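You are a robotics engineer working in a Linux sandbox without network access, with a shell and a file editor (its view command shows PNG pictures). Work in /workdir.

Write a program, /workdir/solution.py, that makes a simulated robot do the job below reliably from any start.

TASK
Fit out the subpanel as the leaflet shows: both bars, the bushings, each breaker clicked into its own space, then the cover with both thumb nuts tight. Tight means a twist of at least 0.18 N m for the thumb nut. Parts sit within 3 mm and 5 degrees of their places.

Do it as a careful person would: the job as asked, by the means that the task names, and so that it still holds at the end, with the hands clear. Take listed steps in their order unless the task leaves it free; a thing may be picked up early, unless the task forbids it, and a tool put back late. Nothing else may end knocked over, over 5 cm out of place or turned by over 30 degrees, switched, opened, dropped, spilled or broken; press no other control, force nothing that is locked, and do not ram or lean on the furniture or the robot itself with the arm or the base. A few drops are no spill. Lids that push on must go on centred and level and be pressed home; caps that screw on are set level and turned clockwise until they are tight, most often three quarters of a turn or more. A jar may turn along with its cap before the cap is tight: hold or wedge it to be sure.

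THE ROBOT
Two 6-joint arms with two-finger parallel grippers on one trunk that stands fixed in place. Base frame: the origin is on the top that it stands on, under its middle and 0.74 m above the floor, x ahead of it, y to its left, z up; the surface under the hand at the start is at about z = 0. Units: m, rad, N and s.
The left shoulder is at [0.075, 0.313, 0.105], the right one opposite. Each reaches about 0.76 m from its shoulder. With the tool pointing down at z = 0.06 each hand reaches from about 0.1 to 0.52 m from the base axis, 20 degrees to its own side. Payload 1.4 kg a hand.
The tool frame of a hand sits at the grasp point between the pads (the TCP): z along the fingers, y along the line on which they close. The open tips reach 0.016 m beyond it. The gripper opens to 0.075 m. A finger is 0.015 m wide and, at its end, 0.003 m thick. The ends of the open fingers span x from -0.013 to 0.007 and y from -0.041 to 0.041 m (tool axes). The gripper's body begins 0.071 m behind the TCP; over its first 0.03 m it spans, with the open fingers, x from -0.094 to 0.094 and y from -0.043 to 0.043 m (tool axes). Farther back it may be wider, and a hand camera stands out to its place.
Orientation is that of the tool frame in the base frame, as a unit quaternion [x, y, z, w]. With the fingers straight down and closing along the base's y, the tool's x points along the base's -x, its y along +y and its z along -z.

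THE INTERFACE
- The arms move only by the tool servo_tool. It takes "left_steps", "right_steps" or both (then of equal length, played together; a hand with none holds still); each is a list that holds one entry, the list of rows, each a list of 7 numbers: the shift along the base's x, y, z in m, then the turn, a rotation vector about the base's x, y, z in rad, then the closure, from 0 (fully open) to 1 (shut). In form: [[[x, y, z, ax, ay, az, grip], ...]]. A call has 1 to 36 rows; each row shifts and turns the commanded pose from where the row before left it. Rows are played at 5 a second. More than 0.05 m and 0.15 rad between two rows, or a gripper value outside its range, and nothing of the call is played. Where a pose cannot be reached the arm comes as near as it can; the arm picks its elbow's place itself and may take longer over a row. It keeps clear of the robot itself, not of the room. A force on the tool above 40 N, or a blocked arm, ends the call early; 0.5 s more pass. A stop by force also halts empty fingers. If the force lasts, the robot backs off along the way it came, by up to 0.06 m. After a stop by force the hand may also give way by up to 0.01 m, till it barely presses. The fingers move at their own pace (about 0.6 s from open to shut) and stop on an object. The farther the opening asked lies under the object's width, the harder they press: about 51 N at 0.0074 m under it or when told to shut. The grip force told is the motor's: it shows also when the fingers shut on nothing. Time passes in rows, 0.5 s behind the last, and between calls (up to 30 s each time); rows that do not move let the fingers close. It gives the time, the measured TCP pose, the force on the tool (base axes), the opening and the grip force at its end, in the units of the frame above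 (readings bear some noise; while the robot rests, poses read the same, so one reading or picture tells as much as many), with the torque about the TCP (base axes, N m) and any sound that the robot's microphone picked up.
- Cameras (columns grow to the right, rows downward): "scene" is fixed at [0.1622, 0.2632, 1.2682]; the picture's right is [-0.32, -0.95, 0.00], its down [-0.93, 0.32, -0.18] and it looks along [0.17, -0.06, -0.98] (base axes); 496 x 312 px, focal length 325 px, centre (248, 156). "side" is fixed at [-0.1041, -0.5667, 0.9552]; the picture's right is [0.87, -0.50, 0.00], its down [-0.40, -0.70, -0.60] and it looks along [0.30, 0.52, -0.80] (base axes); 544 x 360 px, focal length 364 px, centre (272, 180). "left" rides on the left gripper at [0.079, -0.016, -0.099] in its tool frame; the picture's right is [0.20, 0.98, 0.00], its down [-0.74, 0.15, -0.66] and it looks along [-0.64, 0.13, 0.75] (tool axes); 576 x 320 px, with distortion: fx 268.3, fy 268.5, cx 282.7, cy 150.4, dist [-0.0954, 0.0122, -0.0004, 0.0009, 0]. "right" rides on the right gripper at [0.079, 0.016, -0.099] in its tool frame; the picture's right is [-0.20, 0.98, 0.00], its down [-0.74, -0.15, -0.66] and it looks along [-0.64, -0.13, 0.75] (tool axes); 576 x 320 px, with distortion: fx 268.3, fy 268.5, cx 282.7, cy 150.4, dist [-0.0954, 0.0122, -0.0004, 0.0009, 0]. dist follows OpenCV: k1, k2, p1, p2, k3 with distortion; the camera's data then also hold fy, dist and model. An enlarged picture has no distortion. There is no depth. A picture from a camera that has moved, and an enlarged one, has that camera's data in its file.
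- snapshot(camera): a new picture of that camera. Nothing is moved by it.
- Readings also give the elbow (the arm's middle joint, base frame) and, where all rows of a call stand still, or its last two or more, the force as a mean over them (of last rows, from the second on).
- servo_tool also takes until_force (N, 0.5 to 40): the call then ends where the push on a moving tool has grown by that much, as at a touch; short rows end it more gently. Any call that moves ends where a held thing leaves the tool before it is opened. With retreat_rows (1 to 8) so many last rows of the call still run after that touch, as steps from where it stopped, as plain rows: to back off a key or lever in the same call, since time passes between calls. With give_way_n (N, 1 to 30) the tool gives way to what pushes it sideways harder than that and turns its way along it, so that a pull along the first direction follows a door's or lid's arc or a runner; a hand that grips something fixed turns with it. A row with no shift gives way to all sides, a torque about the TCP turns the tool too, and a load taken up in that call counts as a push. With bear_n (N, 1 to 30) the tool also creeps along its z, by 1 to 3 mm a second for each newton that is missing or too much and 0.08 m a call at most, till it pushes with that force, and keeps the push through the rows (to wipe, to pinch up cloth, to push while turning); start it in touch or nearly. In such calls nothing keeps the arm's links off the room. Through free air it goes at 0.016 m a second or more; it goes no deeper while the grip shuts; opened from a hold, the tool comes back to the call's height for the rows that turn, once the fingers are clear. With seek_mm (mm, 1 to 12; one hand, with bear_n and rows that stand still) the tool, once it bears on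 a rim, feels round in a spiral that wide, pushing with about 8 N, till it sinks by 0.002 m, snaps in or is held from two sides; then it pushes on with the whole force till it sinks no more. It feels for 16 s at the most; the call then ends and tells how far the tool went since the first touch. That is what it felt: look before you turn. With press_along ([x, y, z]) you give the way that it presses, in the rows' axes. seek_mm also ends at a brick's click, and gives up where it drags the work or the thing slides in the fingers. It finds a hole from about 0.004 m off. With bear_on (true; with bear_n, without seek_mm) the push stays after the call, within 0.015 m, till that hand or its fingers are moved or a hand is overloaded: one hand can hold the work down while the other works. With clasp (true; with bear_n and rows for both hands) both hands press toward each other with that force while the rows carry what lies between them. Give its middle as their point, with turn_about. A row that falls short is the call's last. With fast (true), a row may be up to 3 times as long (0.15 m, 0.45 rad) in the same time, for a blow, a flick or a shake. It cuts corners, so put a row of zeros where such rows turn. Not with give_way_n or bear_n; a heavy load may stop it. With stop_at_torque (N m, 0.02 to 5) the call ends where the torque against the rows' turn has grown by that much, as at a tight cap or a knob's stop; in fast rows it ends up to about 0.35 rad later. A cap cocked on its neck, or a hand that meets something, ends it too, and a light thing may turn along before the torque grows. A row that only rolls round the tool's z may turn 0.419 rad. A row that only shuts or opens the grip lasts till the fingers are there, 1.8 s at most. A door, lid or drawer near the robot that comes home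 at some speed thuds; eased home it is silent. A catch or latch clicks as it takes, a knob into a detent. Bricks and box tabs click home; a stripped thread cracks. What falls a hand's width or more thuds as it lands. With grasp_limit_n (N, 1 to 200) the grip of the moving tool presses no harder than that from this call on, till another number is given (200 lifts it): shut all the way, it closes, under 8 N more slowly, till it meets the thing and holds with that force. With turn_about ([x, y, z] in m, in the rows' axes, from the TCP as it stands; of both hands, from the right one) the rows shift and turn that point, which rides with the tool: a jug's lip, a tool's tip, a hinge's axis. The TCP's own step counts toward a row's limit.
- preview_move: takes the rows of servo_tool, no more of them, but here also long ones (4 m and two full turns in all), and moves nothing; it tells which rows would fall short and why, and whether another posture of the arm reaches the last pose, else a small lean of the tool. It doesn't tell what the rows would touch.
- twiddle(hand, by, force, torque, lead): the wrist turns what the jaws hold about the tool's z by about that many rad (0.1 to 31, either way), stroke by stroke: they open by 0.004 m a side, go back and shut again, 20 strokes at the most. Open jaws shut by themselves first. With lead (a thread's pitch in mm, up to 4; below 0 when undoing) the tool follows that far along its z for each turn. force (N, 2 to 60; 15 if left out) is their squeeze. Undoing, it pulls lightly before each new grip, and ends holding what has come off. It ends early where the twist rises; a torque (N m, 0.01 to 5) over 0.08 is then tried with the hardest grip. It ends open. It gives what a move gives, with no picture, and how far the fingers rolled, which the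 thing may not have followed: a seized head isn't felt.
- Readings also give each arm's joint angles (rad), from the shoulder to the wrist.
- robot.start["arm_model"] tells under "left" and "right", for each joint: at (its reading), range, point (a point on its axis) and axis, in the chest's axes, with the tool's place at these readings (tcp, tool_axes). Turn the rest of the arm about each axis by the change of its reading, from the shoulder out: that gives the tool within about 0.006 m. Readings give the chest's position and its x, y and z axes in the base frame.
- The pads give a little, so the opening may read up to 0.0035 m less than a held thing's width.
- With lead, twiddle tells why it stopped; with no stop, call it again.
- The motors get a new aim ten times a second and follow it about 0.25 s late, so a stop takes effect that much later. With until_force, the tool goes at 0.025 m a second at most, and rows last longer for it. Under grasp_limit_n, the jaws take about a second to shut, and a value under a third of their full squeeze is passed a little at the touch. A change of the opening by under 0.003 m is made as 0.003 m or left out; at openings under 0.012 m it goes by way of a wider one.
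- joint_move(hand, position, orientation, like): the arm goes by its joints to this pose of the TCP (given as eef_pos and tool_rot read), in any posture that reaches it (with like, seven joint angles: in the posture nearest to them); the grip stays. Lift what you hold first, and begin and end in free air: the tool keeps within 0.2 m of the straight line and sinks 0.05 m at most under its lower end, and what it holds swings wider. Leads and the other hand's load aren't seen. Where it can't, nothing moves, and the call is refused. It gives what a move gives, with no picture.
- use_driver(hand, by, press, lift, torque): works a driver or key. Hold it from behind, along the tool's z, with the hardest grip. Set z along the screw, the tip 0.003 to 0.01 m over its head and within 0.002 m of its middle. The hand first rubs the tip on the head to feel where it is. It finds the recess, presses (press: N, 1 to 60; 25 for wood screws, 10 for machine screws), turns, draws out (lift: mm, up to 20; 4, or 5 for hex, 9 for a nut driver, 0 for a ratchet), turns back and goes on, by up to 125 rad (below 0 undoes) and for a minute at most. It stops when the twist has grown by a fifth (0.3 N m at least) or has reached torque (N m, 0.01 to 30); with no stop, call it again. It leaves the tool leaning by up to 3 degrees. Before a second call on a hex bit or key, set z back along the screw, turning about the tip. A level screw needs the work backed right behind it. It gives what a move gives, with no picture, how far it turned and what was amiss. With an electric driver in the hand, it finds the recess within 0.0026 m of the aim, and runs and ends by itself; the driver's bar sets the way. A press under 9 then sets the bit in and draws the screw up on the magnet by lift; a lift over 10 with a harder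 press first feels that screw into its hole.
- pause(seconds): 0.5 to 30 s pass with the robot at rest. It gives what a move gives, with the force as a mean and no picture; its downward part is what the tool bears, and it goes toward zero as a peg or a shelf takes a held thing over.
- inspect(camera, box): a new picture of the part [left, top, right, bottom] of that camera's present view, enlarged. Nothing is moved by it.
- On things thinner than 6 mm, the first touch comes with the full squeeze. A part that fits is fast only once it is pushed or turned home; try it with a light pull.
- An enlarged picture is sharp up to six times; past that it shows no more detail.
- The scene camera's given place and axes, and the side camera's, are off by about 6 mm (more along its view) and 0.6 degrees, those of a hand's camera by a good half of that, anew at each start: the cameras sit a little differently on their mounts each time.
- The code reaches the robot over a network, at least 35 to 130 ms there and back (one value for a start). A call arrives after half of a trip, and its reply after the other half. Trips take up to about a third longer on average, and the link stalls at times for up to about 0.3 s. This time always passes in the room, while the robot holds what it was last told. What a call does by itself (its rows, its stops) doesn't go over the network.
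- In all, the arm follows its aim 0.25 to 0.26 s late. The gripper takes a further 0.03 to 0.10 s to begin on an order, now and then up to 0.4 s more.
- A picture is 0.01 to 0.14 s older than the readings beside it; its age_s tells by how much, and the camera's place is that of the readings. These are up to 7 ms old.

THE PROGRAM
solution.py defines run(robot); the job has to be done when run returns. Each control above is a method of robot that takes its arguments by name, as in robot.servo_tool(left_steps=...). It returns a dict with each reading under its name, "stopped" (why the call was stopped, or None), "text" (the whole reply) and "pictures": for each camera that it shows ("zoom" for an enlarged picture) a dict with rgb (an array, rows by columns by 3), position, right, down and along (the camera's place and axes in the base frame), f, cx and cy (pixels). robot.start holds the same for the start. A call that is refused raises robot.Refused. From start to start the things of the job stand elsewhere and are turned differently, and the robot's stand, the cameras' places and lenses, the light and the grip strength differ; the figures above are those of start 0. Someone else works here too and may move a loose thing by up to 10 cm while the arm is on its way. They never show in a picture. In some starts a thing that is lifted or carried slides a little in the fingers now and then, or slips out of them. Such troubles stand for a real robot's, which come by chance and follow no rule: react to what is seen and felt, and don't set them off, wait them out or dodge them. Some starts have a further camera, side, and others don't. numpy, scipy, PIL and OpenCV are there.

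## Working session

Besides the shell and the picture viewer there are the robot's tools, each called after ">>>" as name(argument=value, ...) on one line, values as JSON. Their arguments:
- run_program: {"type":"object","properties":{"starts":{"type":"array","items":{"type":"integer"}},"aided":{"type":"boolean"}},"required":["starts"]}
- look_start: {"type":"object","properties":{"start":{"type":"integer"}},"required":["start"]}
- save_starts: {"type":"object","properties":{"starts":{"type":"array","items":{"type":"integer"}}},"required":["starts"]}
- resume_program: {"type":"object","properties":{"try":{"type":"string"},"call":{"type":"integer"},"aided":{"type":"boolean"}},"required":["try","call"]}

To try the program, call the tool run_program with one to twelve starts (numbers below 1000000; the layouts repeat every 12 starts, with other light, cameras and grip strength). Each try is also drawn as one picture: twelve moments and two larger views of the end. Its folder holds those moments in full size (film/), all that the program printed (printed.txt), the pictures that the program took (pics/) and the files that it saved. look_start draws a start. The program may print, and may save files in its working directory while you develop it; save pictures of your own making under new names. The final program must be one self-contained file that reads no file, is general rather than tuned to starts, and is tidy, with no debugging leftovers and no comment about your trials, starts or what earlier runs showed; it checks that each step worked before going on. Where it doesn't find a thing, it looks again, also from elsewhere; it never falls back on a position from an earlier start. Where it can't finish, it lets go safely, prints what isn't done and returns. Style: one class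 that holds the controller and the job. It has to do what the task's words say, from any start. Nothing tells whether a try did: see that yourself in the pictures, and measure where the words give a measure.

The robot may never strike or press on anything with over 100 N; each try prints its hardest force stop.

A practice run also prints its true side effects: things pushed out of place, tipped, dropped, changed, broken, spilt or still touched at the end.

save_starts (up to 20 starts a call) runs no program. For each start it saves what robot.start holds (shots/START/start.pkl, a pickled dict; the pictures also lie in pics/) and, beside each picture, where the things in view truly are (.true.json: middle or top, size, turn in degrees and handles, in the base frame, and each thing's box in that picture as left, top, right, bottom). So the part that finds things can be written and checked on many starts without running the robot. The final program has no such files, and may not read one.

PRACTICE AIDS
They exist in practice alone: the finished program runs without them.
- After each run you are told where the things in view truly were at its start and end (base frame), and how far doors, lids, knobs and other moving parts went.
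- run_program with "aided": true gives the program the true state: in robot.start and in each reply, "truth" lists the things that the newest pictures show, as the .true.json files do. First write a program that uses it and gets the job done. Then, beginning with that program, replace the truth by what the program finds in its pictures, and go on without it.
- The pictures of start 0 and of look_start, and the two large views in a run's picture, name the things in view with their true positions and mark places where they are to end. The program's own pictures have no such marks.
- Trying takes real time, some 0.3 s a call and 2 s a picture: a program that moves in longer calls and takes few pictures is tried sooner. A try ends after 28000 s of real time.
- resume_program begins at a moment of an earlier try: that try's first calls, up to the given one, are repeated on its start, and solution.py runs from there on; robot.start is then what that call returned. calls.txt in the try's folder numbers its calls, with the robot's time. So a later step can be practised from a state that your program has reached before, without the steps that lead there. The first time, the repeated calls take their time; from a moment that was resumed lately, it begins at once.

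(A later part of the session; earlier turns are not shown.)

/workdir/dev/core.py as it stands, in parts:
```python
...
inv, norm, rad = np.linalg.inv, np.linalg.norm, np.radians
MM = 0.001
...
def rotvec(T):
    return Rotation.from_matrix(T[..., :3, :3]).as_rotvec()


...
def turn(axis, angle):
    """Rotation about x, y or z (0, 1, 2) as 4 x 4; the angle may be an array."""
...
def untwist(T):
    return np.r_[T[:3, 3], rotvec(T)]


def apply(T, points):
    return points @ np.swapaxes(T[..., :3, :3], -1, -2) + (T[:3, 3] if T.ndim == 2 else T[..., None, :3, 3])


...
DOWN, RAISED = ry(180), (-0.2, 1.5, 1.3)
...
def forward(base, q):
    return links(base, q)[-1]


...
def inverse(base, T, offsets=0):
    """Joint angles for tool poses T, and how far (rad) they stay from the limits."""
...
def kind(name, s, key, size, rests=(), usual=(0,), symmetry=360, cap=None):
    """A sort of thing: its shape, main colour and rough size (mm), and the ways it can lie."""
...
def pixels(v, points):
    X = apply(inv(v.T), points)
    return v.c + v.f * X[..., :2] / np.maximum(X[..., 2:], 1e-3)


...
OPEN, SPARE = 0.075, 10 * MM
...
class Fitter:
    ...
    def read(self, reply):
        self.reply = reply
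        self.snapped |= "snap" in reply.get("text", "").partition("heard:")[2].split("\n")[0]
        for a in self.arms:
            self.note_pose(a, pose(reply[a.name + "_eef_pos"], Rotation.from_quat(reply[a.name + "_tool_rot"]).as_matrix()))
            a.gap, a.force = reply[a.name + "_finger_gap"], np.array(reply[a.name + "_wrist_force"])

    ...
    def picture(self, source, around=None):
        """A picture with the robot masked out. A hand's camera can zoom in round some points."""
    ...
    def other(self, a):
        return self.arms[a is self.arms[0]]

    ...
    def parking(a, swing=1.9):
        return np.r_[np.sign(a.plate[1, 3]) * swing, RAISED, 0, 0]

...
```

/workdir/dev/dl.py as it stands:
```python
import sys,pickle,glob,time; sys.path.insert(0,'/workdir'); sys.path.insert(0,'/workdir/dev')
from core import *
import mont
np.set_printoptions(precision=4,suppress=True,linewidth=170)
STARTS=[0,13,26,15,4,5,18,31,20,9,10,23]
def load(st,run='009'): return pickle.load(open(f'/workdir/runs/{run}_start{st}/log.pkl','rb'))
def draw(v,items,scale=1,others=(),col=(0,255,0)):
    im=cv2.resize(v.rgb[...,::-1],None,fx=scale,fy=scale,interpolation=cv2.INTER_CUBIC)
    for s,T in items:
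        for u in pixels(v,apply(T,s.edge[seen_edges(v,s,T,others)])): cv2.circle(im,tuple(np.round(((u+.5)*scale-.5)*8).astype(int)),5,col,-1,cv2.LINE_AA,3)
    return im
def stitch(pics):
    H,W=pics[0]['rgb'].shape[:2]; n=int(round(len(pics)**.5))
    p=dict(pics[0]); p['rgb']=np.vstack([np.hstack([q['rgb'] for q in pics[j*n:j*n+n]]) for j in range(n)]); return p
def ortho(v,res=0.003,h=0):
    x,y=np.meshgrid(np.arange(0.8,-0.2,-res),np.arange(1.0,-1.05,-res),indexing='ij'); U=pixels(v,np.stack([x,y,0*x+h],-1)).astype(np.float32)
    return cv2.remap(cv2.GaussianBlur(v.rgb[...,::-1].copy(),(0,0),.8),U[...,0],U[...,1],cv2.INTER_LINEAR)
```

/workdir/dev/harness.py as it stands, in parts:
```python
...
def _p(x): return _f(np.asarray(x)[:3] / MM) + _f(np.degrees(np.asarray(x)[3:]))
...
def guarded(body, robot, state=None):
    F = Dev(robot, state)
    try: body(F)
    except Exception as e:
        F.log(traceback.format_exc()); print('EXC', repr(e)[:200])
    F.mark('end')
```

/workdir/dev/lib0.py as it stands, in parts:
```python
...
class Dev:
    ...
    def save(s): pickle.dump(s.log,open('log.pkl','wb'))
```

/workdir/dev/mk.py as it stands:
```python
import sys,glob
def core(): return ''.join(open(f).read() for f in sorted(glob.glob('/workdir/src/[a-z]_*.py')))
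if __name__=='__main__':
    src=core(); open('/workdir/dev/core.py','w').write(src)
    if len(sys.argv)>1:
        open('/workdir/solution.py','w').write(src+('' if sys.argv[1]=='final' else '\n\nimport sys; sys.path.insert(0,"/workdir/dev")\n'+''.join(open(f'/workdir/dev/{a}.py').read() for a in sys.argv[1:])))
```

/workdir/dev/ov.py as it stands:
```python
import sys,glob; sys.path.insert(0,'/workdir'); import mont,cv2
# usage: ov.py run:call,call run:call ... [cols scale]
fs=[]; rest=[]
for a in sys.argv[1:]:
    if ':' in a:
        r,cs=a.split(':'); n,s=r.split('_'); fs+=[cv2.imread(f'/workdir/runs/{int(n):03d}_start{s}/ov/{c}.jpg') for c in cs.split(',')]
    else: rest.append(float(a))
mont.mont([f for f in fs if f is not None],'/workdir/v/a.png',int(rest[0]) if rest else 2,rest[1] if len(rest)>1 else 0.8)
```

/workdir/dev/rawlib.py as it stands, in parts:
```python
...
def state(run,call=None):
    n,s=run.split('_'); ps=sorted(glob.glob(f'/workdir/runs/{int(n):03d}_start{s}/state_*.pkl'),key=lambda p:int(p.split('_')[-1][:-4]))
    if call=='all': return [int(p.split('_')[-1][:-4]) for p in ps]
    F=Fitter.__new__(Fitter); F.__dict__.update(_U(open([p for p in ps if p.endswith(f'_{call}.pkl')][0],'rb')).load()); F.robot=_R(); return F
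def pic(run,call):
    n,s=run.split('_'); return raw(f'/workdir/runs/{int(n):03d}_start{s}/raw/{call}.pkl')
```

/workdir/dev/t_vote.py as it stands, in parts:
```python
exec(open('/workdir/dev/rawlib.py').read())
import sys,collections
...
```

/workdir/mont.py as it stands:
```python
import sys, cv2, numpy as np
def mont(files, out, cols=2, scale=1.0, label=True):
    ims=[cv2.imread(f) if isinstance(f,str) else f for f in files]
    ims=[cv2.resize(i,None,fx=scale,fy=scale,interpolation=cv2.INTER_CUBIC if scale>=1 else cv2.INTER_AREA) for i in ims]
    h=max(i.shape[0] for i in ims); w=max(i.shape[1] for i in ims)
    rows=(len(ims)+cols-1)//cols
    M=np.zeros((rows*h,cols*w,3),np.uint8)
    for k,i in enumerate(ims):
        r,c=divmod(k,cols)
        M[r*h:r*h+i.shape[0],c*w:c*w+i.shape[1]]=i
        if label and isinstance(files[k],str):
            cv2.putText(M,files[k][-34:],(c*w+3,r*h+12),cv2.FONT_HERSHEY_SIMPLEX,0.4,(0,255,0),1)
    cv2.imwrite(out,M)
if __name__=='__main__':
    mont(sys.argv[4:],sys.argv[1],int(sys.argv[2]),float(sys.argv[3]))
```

```bash
cd /workdir/runs; awk '$1>=1560 && $1<=1590' 028_start111/log.txt | grep -v "obs\|PIC" | cut -c1-420 | head -14; echo; awk '$1>=525 && $1<=545' 028_start116/log.txt | grep -v "obs\|PIC" | cut -c1-420 | head -14; echo;  awk '$1>=350 && $1<=357' 028_start116/log.txt | grep -v "obs\|PIC" | cut -c1-420 | head -8
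```

```text
1560  1812   ADOPT bushing [644 -333 -0] up [-0.0 0.0 1.0] score 1.37
1560  1812 TAKE bushing right axis 0  lean 30 [644 -333 -0]
1561  1819   mv r 20 [637.2 -332.5 84.4] miss [2.0 -0.3 9.1][-0.1 -0.9 -0.4] F [-0 1 10] gap 42.0    stops so far: 1, the hardest at 43 N
1562  1819   ADOPT bushing [674 -331 8] up [-0.0 1.0 0.0] score 1.38
1562  1819 !! TROUBLE fitting the bushing RuntimeError('a thing is not as it was thought to be')
1562  1819 RECOVER
1571  1819 TAKE bushing right axis 0  lean 45 [674 -331 8]
1572  1828   mv r 10 [664.7 -330.6 80.7] miss [20.7 -1.9 18.3][-0.5 -5.9 -0.4] F [2 -0 10] gap 42.0    stops so far: 1, the hardest at 43 N
1572  1828 !! TROUBLE fitting the bushing RuntimeError('the right arm was held up on its way: None')
1572  1828 RECOVER
1582  1829 TAKE bushing right axis 0  lean 45 [674 -331 8]
1583  1833   mv r 5 [658.5 -330.3 82.7] miss [14.5 -1.6 20.2][-0.5 -4.4 -0.2] F [1 -0 5] gap 42.0    stops so far: 1, the hardest at 43 N
1583  1833   TEXT [-0.052 0.721 1.209 0.336 0.016 0.095] [-0.052 0.723 0.000 1.206 0.339 1.587 0.096] ["right joints allow a turn about the tool's z of: [1.92, -2.094]", 'stops so far: 1, the hardest at 43 N']
1583  1833 !! TROUBLE fitting the bushing RuntimeError('the right arm was held up on its way: None')

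 526   544   mv l 3 [116.2 76.8 41.6] miss [1.7 0.7 1.0][-0.3 0.1 0.2] F [-1 -1 -0] gap 50.4  {'until_force': 22}  
 527   545   mv l 2 [112.8 77.1 24.7] miss [-1.8 0.9 0.0][0.1 0.2 -0.5] F [-0 1 1] gap 50.4  {'until_force': 20}  
 528   546   mv l 1 [115.1 76.0 23.4] miss [0.5 -0.2 -1.3][-0.1 0.0 0.1] F [-1 0 1] gap 50.4  {'until_force': 20}  
 529   546   mv l 1 [114.2 76.2 19.2] miss [-0.4 0.0 0.5][-0.2 0.0 -0.1] F [0 0 2] gap 50.4    
 530   547   mv l 1 [113.7 76.8 18.8] miss [-0.6 0.6 -0.5][0.3 -0.1 0.2] F [1 -0 1] gap 39.5    
 531   548   mv l 2 [114.7 78.2 46.8] miss [1.1 0.9 -1.6][0.4 0.1 0.1] F [-1 -0 -2] gap 39.5    
 532   548   in hand vs grasp [-1.3 -0.0 -0.3][-0.1 0.0 -0.1]
 532   548 PUT [200 92 0]
 533   555   mv l 28 [192.1 88.4 111.5] miss [-2.6 -2.6 0.4][-0.7 1.8 0.9] F [0 -0 -0] gap 39.5    
 536   556   mv l 3 [192.9 89.3 100.2] miss [-1.6 -1.4 23.9][-0.2 1.2 0.3] F [0 -1 0] gap 39.5    
 536   556   TEXT [-1.687 0.130 2.128 1.188 -0.760 1.061] [1.688 0.129 0.000 2.129 1.187 2.332 -1.061] ["left hand out of reach, approached as far as the arm can: row 2 (row 2: the arm would meet the robot's body; short by 0.011 m and 0.017 rad)", "left joints allow a turn about the tool's z of: [0.0, -3.316]"]
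 536   556 !! TROUBLE fitting the white breaker RuntimeError('the left hand was held up: None')
 536   556 RECOVER

 350   332   mv r 1 [-33.3 -558.4 257.1] miss [-0.1 0.1 0.0][0.0 -0.0 -0.0] F [-0 1 -0] gap 70.0    
 351   338   mv r 27 [26.4 -109.2 85.8] miss [0.4 -0.2 -0.0][0.2 -0.2 0.3] F [1 -0 0] gap 70.0    
 354   340   mv r 3 [25.0 -109.8 63.5] miss [-0.4 -1.1 0.7][0.2 -0.2 -0.1] F [0 1 1] gap 70.0  {'until_force': 22}  
 355   341   mv r 2 [24.5 -97.1 53.5] miss [-1.0 11.9 6.6][3.5 1.7 -0.4] F [3 1 9] gap 70.0  {'until_force': 20}  
 355   341 !! TROUBLE fitting the orange breaker RuntimeError('the right hand was held up: None')
 355   341 RECOVER
```

```bash
cd /workdir/runs; grep -H "DROP" 02[5-8]*/log.txt | cut -c1-150; grep -c TAKE 028*/log.txt; grep -h "MARK end" 028*/log.txt; cat ../dev/x_collect.py | head -30; cat ../dev/t_find.py; ls ../data* 2>/dev/null | head -30
```

```text
028_start108/log.txt: 598   693 DROP blue breaker [122 -0 116] box [295 148] stopped in row 7 (ri of 18
028_start111/log.txt:1115   960 DROP bushing [222 144 142] box [293 150] stopped in row 12 (l of 14
028_start111/log.txt:2272  2662 DROP nut [439 -172 109] box [294 150] stopped in row 5 (ri of 15
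028_start115/log.txt: 568   652 DROP blue breaker [22 -504 46] box [294 -305] stopped in row 2 (ri of 2
028_start116/log.txt:  74   131 DROP neutral bar [50 627 130] box [299 351] stopped in row 18 (l of 22
028_start116/log.txt:1120   785 DROP white breaker [193 90 133] box [297 352] stopped in row 5 (le of 6
028_start116/log.txt:1155   826 DROP white breaker [165 68 141] box [297 352] stopped in row 14 (r of 31
028_start108/log.txt:30
028_start109/log.txt:25
028_start111/log.txt:38
028_start113/log.txt:66
028_start115/log.txt:44
028_start116/log.txt:21
1720  2517 == MARK end real 2033 cpu 151 pics 550 rss 611
1687  2488 == MARK end real 1974 cpu 96 pics 413 rss 611
2272  2662 == MARK end real 2548 cpu 248 pics 864 rss 655
1489  1350 == MARK end real 1558 cpu 248 pics 888 rss 617
1899  2535 == MARK end real 2247 cpu 308 pics 791 rss 622
1507  1340 == MARK end real 1578 cpu 219 pics 878 rss 611
import pickle
def run(robot):
    S=robot.start; B={'left':(0.06,0.3),'right':(0.06,-0.3)}; last=S; log=[]
    def rd(h): return pose(last[h+'_eef_pos'],Rotation.from_quat(last[h+'_tool_rot']).as_matrix())
    def go(goals):
        nonlocal last
        n=int(max(np.abs(goals[h]-inverse(B[h],rd(h))[0]).max() for h in goals)/0.09)+3; rows={}
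        for h,q in goals.items():
            q0=inverse(B[h],rd(h))[0]; Ts=[rd(h)]+[forward(B[h],q0+(q-q0)*t) for t in np.linspace(0,1,n+1)[1:]]
            rows[h+'_steps']=[[*map(float,b[:3,3]-a[:3,3]),*map(float,rotvec(b@inv(a))),0.] for a,b in zip(Ts,Ts[1:])]
        for k in range(0,n,36):
            last=robot.servo_tool(**{h:[r[k:k+36]] for h,r in rows.items()})
            if last['stopped'] or 'reach' in last['text']: print(last['stopped'],last['text'][:200])
    def pic(cam,box,tag):
        r=robot.inspect(camera=cam,box=[float(b) for b in box]); p=r['pictures']['zoom']
        log.append(dict(cam=cam,tag=tag,box=box,pic=p,last={k:v for k,v in last.items() if k not in('pictures','text','arm_model')},truth=r.get('truth'),t=r.get('time_s')))
    def mosaic(tag):
        H,W=S['pictures']['scene']['rgb'].shape[:2]
        for j in range(3):
            for i in range(3): pic('scene',[i*W/3,j*H/3,(i+1)*W/3,(j+1)*H/3],tag)
    up=lambda a:np.array([a,-0.3,1.5,1.3,0,0])
    go({h:up(inverse(B[h],rd(h))[0][0]) for h in HANDS})
    mosaic('up')
    for a in(-0.9,0,0.9):
        go({h:up(a) for h in HANDS})
        for h in HANDS: pic(h,[0,0,576,320],'over')
    go({'left':up(2.4),'right':up(-2.4)}); mosaic('park')
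    if 'side' in S['pictures']:
        H,W=S['pictures']['side']['rgb'].shape[:2]; pic('side',[0,0,W,H],'side')
    pickle.dump(log,open('log.pkl','wb')); print([l['t'] for l in log][:4], forward(B['left'],up(0))[:3,3], 'side' in S['pictures'])
from dl import *
B={'left':(0.06,0.3),'right':(0.06,-0.3)}
def scene(L,tag):
    P=[l for l in L if l['tag']==tag]; v=view(stitch([l['pic'] for l in P])); last=P[0]['last']; tr={}
    for h in HANDS:
        q=inverse(B[h],pose(last[h+'_eef_pos'],Rotation.from_quat(last[h+'_tool_rot']).as_matrix()))[0]
        for b in arm_bodies(B[h],q,h,0.075): paint(v.blind,v,b)
    for b in TRUNK: paint(v.blind,v,b)
    for l in L:
        for t in l['truth'] or []: tr[(t['name'],tuple(np.round(t['centre'],2)))]=t
    return v,list(tr.values())
def detect(v):
    read_colours(v); K=KINDS; T=[]; tm=[]; t=time.time()
    for ks,n in((['box'],1),(['leaflet'],1),(['cover'],1),(['carton'],1),([c+' breaker' for c in('orange','yellow','blue','white')],7),(['bushing'],3),(['ground bar'],1),(['neutral bar'],1),(['nut'],2)):
        tm.append(round(time.time()-t,1)); t=time.time(); T+=find(v,[K[k] for k in ks],n)
    return T,tm
if __name__=='__main__':
    ims=[]; keep=[]
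    for st in map(int,sys.argv[2:]) if sys.argv[2:] else STARTS:
        v,tr=scene(load(st),sys.argv[1]); b0=v.blind.copy(); T,tm=detect(v); o=[]; used=set()
        for f in T:
            c=apply(f.T,f.kind.shape.centre); cand=[(norm(c[:2]-t['centre'][:2]),i) for i,t in enumerate(tr) if f.kind.name in t['name'].replace('double ','')]
            d,i=min(cand) if cand else (0,-1); used.add(i if d<.03 else -1)
            o.append('%s%s %.0f/%.2f'%('!!' if d>0.02 else '',''.join(w[:2] for w in f.kind.name.split()),d*1000,f.score))
        print(st,'%.0fs'%sum(tm),' '.join(o),'MISSING',[t['name'] for i,t in enumerate(tr) if i not in used])
        v.blind=b0; im=draw(v,[(f.kind.shape,f.T) for f in T]); im[b0>0]=im[b0>0]*0.7; ims.append(im); keep.append((st,T))
    pickle.dump([(st,[(f.kind.name,f.T) for f in T]) for st,T in keep],open('/tmp/found.pkl','wb'))
    for st,im in zip([k[0] for k in keep],ims): cv2.imwrite(f'/workdir/v/f{st}.png',im)
```

```bash
cd /workdir; for s in 108 115; do grep "ADOPT\|PIC scene" runs/028_start$s/log.txt | head -32 | cut -c1-100 | awk '{printf "%s;", $0} END{print ""}' | sed 's/  */ /g; s/ADOPT //g; s/up \[[^]]*\] //g'; done; ls runs/028_start108/ov | sort -n | head -3;  ls runs/028_start115/ov | sort -n | head -3
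```

```text
 9 0 PIC scene f 1286; 9 0 box [291 141 -1] score 2.24; 9 0 orange breaker [386 -202 25] score 2.13; 9 0 yellow breaker [194 -155 12] score 2.20; 9 0 white breaker [524 26 12] score 2.07; 9 0 blue breaker [104 16 12] score 2.19; 9 0 yellow breaker [389 36 12] score 2.16; 9 0 bushing [433 171 -0] score 2.39; 9 0 bushing [637 489 -0] score 2.28; 9 0 bushing [408 326 -0] score 2.36; 9 0 ground bar [597 409 -0] score 2.13; 9 0 neutral bar [654 -10 -0] score 1.39; 20 29 PIC scene f 1286; 20 29 cover [357 538 9] score 2.11; 20 29 carton [662 -364 -0] score 2.05; 20 29 white breaker [469 -302 12] score 2.12; 20 29 yellow breaker [255 -400 12] score 2.21; 20 29 neutral bar [654 -10 -0] score 1.37; 31 46 PIC scene f 1286; 42 58 PIC scene f 1286; 53 74 PIC scene f 1286; 60 94 ground bar [597 413 -0] score 1.90; 60 94 nut [489 300 -0] score 1.36; 62 97 nut [487 259 -0] score 1.47; 94 161 PIC scene f 1286; 103 161 PIC scene f 1286; 112 161 PIC scene f 1286; 121 161 PIC scene f 1286; 130 161 PIC scene f 1286; 139 161 PIC scene f 1286; 148 161 PIC scene f 1286; 157 161 PIC scene f 1286;
 9 0 PIC scene f 1286; 9 0 box [296 -314 -0] score 2.09; 9 0 cover [278 61 6] score 2.28; 9 0 white breaker [112 -628 12] score 2.07; 9 0 yellow breaker [367 -571 12] score 2.04; 9 0 white breaker [238 -485 12] score 2.15; 9 0 orange breaker [543 -571 25] score 2.16; 9 0 yellow breaker [407 -725 12] score 2.24; 9 0 blue breaker [45 -572 12] score 2.35; 9 0 bushing [503 -55 -0] score 2.29; 9 0 bushing [499 -172 -0] score 2.26; 9 0 bushing [447 -455 -0] score 2.36; 9 0 ground bar [573 16 -0] score 2.12; 20 28 PIC scene f 1286; 20 28 yellow breaker [408 -263 12] score 2.26; 20 28 neutral bar [636 -331 -0] score 1.35; 31 41 PIC scene f 1286; 42 57 PIC scene f 1286; 42 57 neutral bar [635 -331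 -0] score 1.35; 53 75 PIC scene f 1286; 79 158 nut [698 -364 0] score 1.46; 92 171 PIC scene f 1286; 92 171 neutral bar [653 -319 7] score 1.60; 92 171 nut [721 -43 13] score 1.71; 92 171 nut [724 -153 13] score 1.61; 101 171 PIC scene f 1286; 110 171 PIC scene f 1286; 119 171 PIC scene f 1286; 128 171 PIC scene f 1286; 137 171 PIC scene f 1286; 146 171 PIC scene f 1286; 155 171 PIC scene f 1286;
9.jpg
20.jpg
31.jpg
9.jpg
20.jpg
31.jpg
```

```bash
cd /workdir; python3 dev/ov.py 28_108:20 28_115:20 1 0.8
```

```text
(no output)
```

View /workdir/v/a.png

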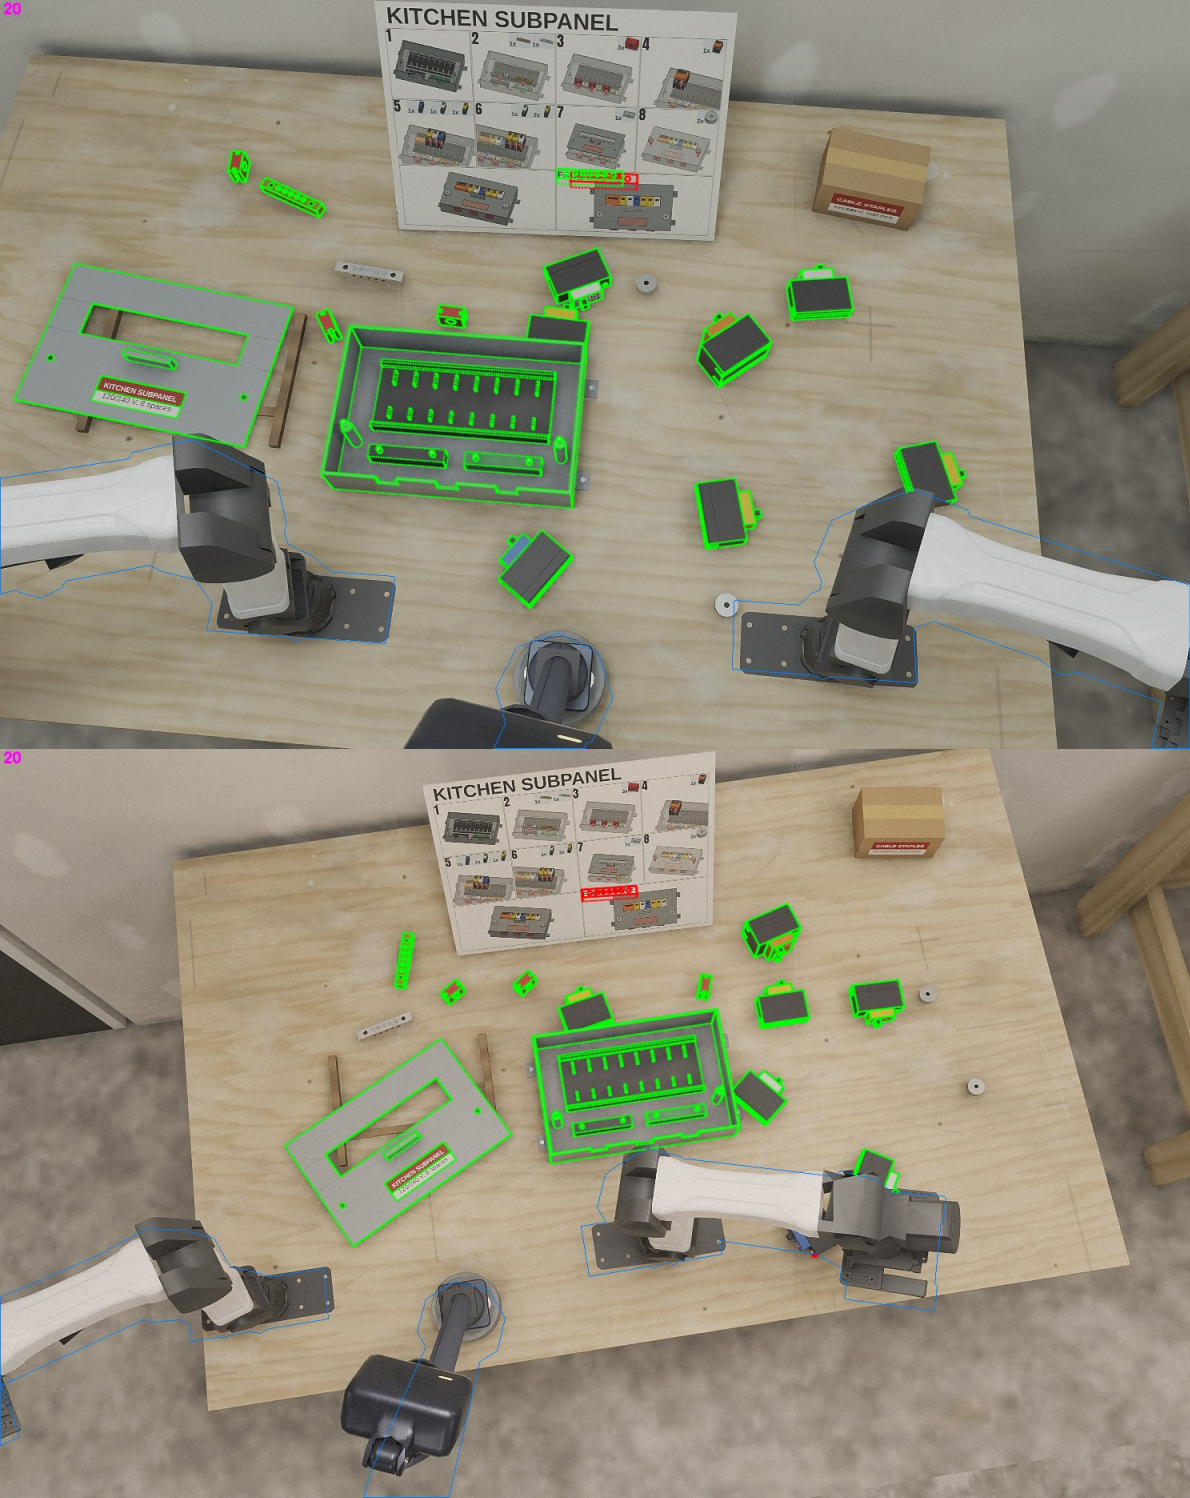

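```bash
cd /workdir/dev; python3 mk.py; cat > /tmp/t.py <<'E'
exec(open('/workdir/dev/rawlib.py').read())
ims=[]
for r in ('28_109','28_111','28_113','28_116'):
    c=state(r,'all')[0]; F=state(r,c); L=[t for t in F.things if t.kind.name=='leaflet']
    if not L: continue
    v=pic(r,31); T=L[0].T
    u,w=np.meshgrid(np.arange(210,-210,-1.),np.arange(297,0,-1.))
    a=np.array([0,-94.]); b=np.array([263,44.]); d=(b-a)/norm(b-a)
    P=np.dstack([a[1]+w*d[1],u,a[0]+w*d[0]])*MM
    uv=pixels(v,apply(T,P)).astype(np.float32); ims.append(cv2.remap(v.rgb[...,::-1],uv[...,0],uv[...,1],1)); print(r,_p(untwist(T)))
m=np.mean(ims,0).astype(np.uint8); m=cv2.resize(m,None,fx=2,fy=2)
for x in range(0,840,100): cv2.line(m,(x+20,0),(x+20,10),(0,0,255)); cv2.putText(m,str(200-x//2),(x+22,10),0,.35,(0,0,255))
for y in range(0,297,25): cv2.line(m,(0,594-2*y),(10,594-2*y),(0,0,255)); cv2.putText(m,str(y),(10,594-2*y),0,.35,(0,0,255))
cv2.imwrite('/workdir/v/a.png',m); np.save('/tmp/leaf.npy',np.mean(ims,0))
E
python3 /tmp/t.py
```

```text
Traceback (most recent call last):
  File "/tmp/t.py", line 6, in <module>
    v=pic(r,31); T=L[0].T
  File "<string>", line 18, in pic
  File "<string>", line 5, in raw
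FileNotFoundError: [Errno 2] No such file or directory: '/workdir/runs/028_start109/raw/31.pkl'
```

View /workdir/v/a.png

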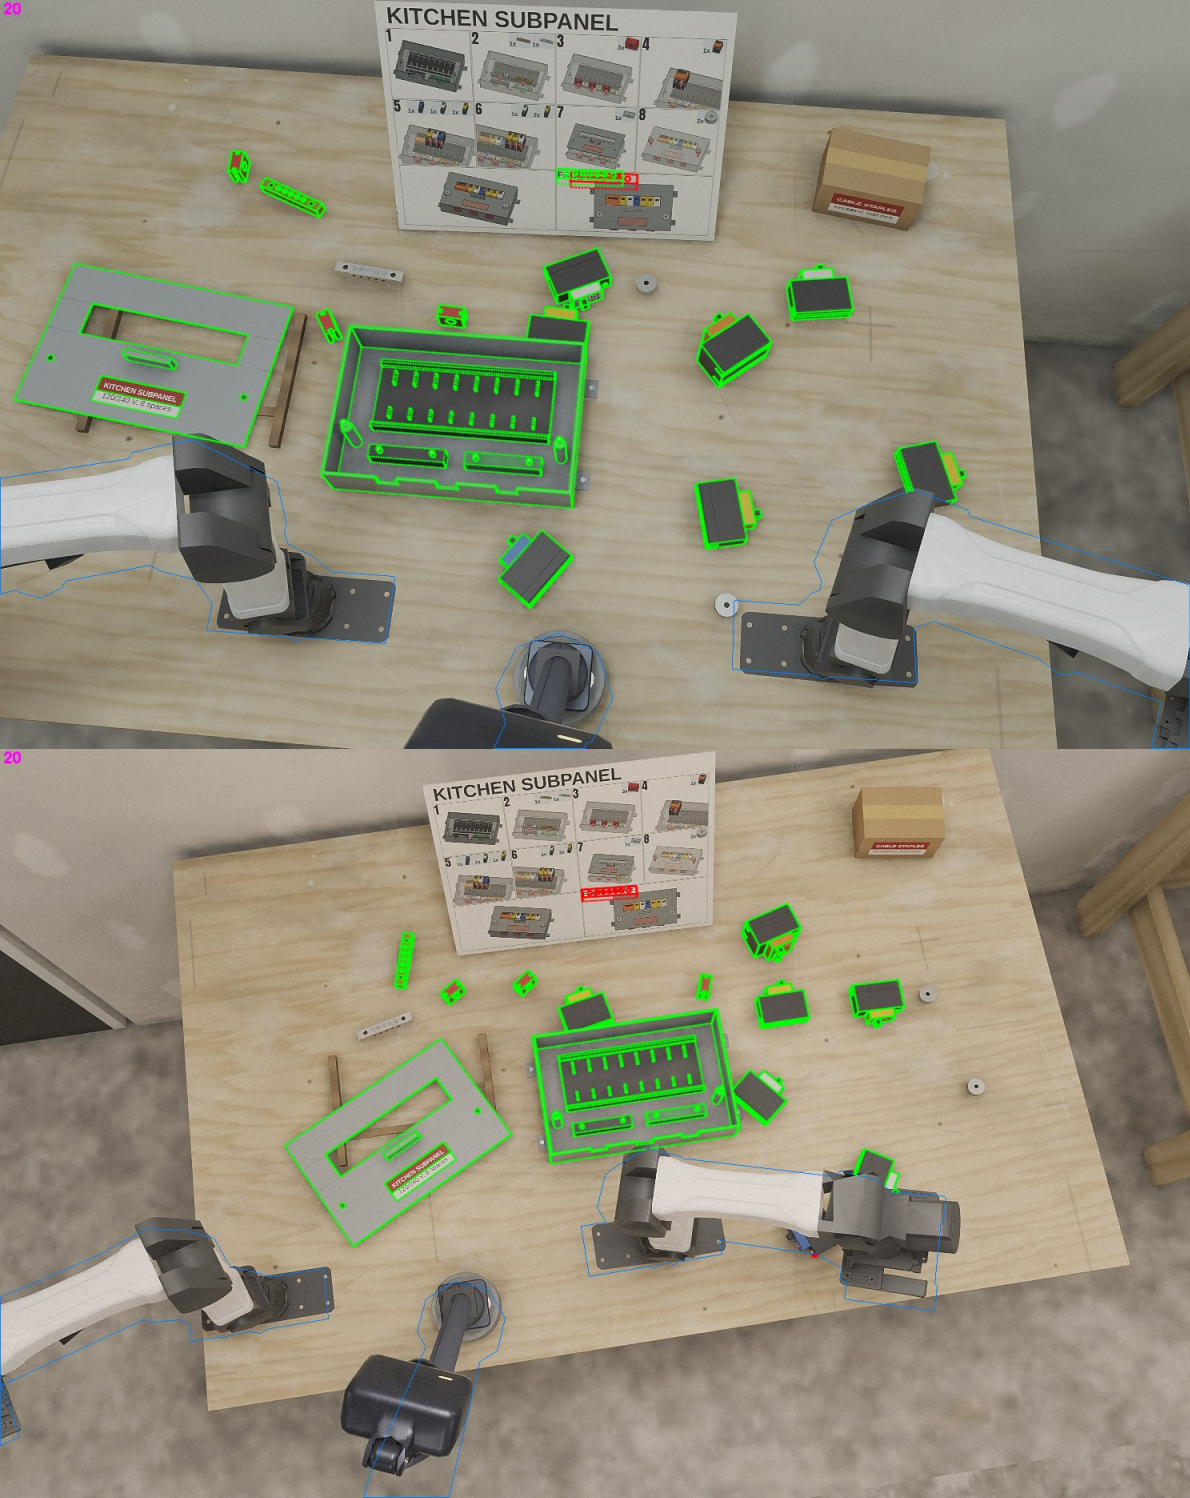

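```bash
cd /workdir/dev; cat > x8.py <<'E'
def body(F):
    F.picture(F.scene)
    F.box=None
    for swing in (1.9,0.6):
        rows={}
        for a in F.arms:
            q0=a.q; up=np.r_[q0[0],RAISED,0,0]; way=list(np.linspace(q0,up,9)[1:] if swing==1.9 else [])+list(np.linspace(up,F.parking(a,swing),19)[1:])
            Ts=[a.read]+[forward(a.plate,q) for q in way]
            rows[a.name+'_steps']=[[[*map(float,B[:3,3]-A[:3,3]),*map(float,rotvec(B@inv(A))),0.] for A,B in zip(Ts,Ts[1:])]]
        F.read(F.robot.servo_tool(**rows,fast=True)); F.picture(F.scene)
def run(robot): guarded(body,robot)
E
cat > x9.py <<'E'
def body(F):
    rows={}
    for a in F.arms:
        q0=a.q; up=np.r_[q0[0],RAISED,0,0]; way=list(np.linspace(q0,up,9)[1:])+list(np.linspace(up,F.parking(a),19)[1:])
        Ts=[a.read]+[forward(a.plate,q) for q in way]
        rows[a.name+'_steps']=[[[*map(float,B[:3,3]-A[:3,3]),*map(float,rotvec(B@inv(A))),0.] for A,B in zip(Ts,Ts[1:])]]
    F.read(F.robot.servo_tool(**rows,fast=True))
    rng=np.random.default_rng(int(time.time())%100000); out=[]; t0=time.time()
    while time.time()-t0<600:
        a=F.arms[rng.integers(2)]; s=np.sign(a.plate[1,3]); n=400
        p=np.c_[rng.uniform(-.1,.45,n),s*rng.uniform(-.35,.6,n),rng.uniform(.02,.14,n)]
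        T=turn(2,rng.uniform(0,6.3,n))@turn(0,rad(65)*np.sqrt(rng.random(n)))@turn(2,rng.uniform(0,6.3,n))@DOWN; T[:,:3,3]=p
        q,m=inverse(a.plate,T); q=q[m>0.06]
        if not len(q): continue
        gap=rng.choice([0.02,0.035,0.05,0.07]); a.base=a.plate; b=F.other(a); b.base=b.plate
        room,low=F.room(a,q,gap,beside=b.q,most=.05); q=q[(room<0.025)&(room>-0.02)&(low>0.012)]
        for goal in q[:3]:
            up=np.r_[goal[0],RAISED,0,goal[5]]; way=np.vstack([np.linspace(a.q,up,7)[1:],up+(goal-up)*(np.linspace(0,1,31)[1:,None])**.5])
            Ts=[a.read]+[forward(a.plate,w) for w in way]
            try: r=F.robot.preview_move(**{a.name+'_steps':[[[*map(float,B[:3,3]-A[:3,3]),*map(float,rotvec(B@inv(A))),float(1-gap/OPEN)] for A,B in zip(Ts,Ts[1:])]]})
            except F.robot.Refused as e: r={'text':'REFUSED '+str(e)}
            out.append((a.name,way,gap,b.q,r['text'][:700]))
    pickle.dump((out,[a.plate for a in F.arms]),open('probe.pkl','wb')); print(len(out))
def run(robot): guarded(body,robot)
E
python3 mk.py harness x8
```

```text
(no output)
```

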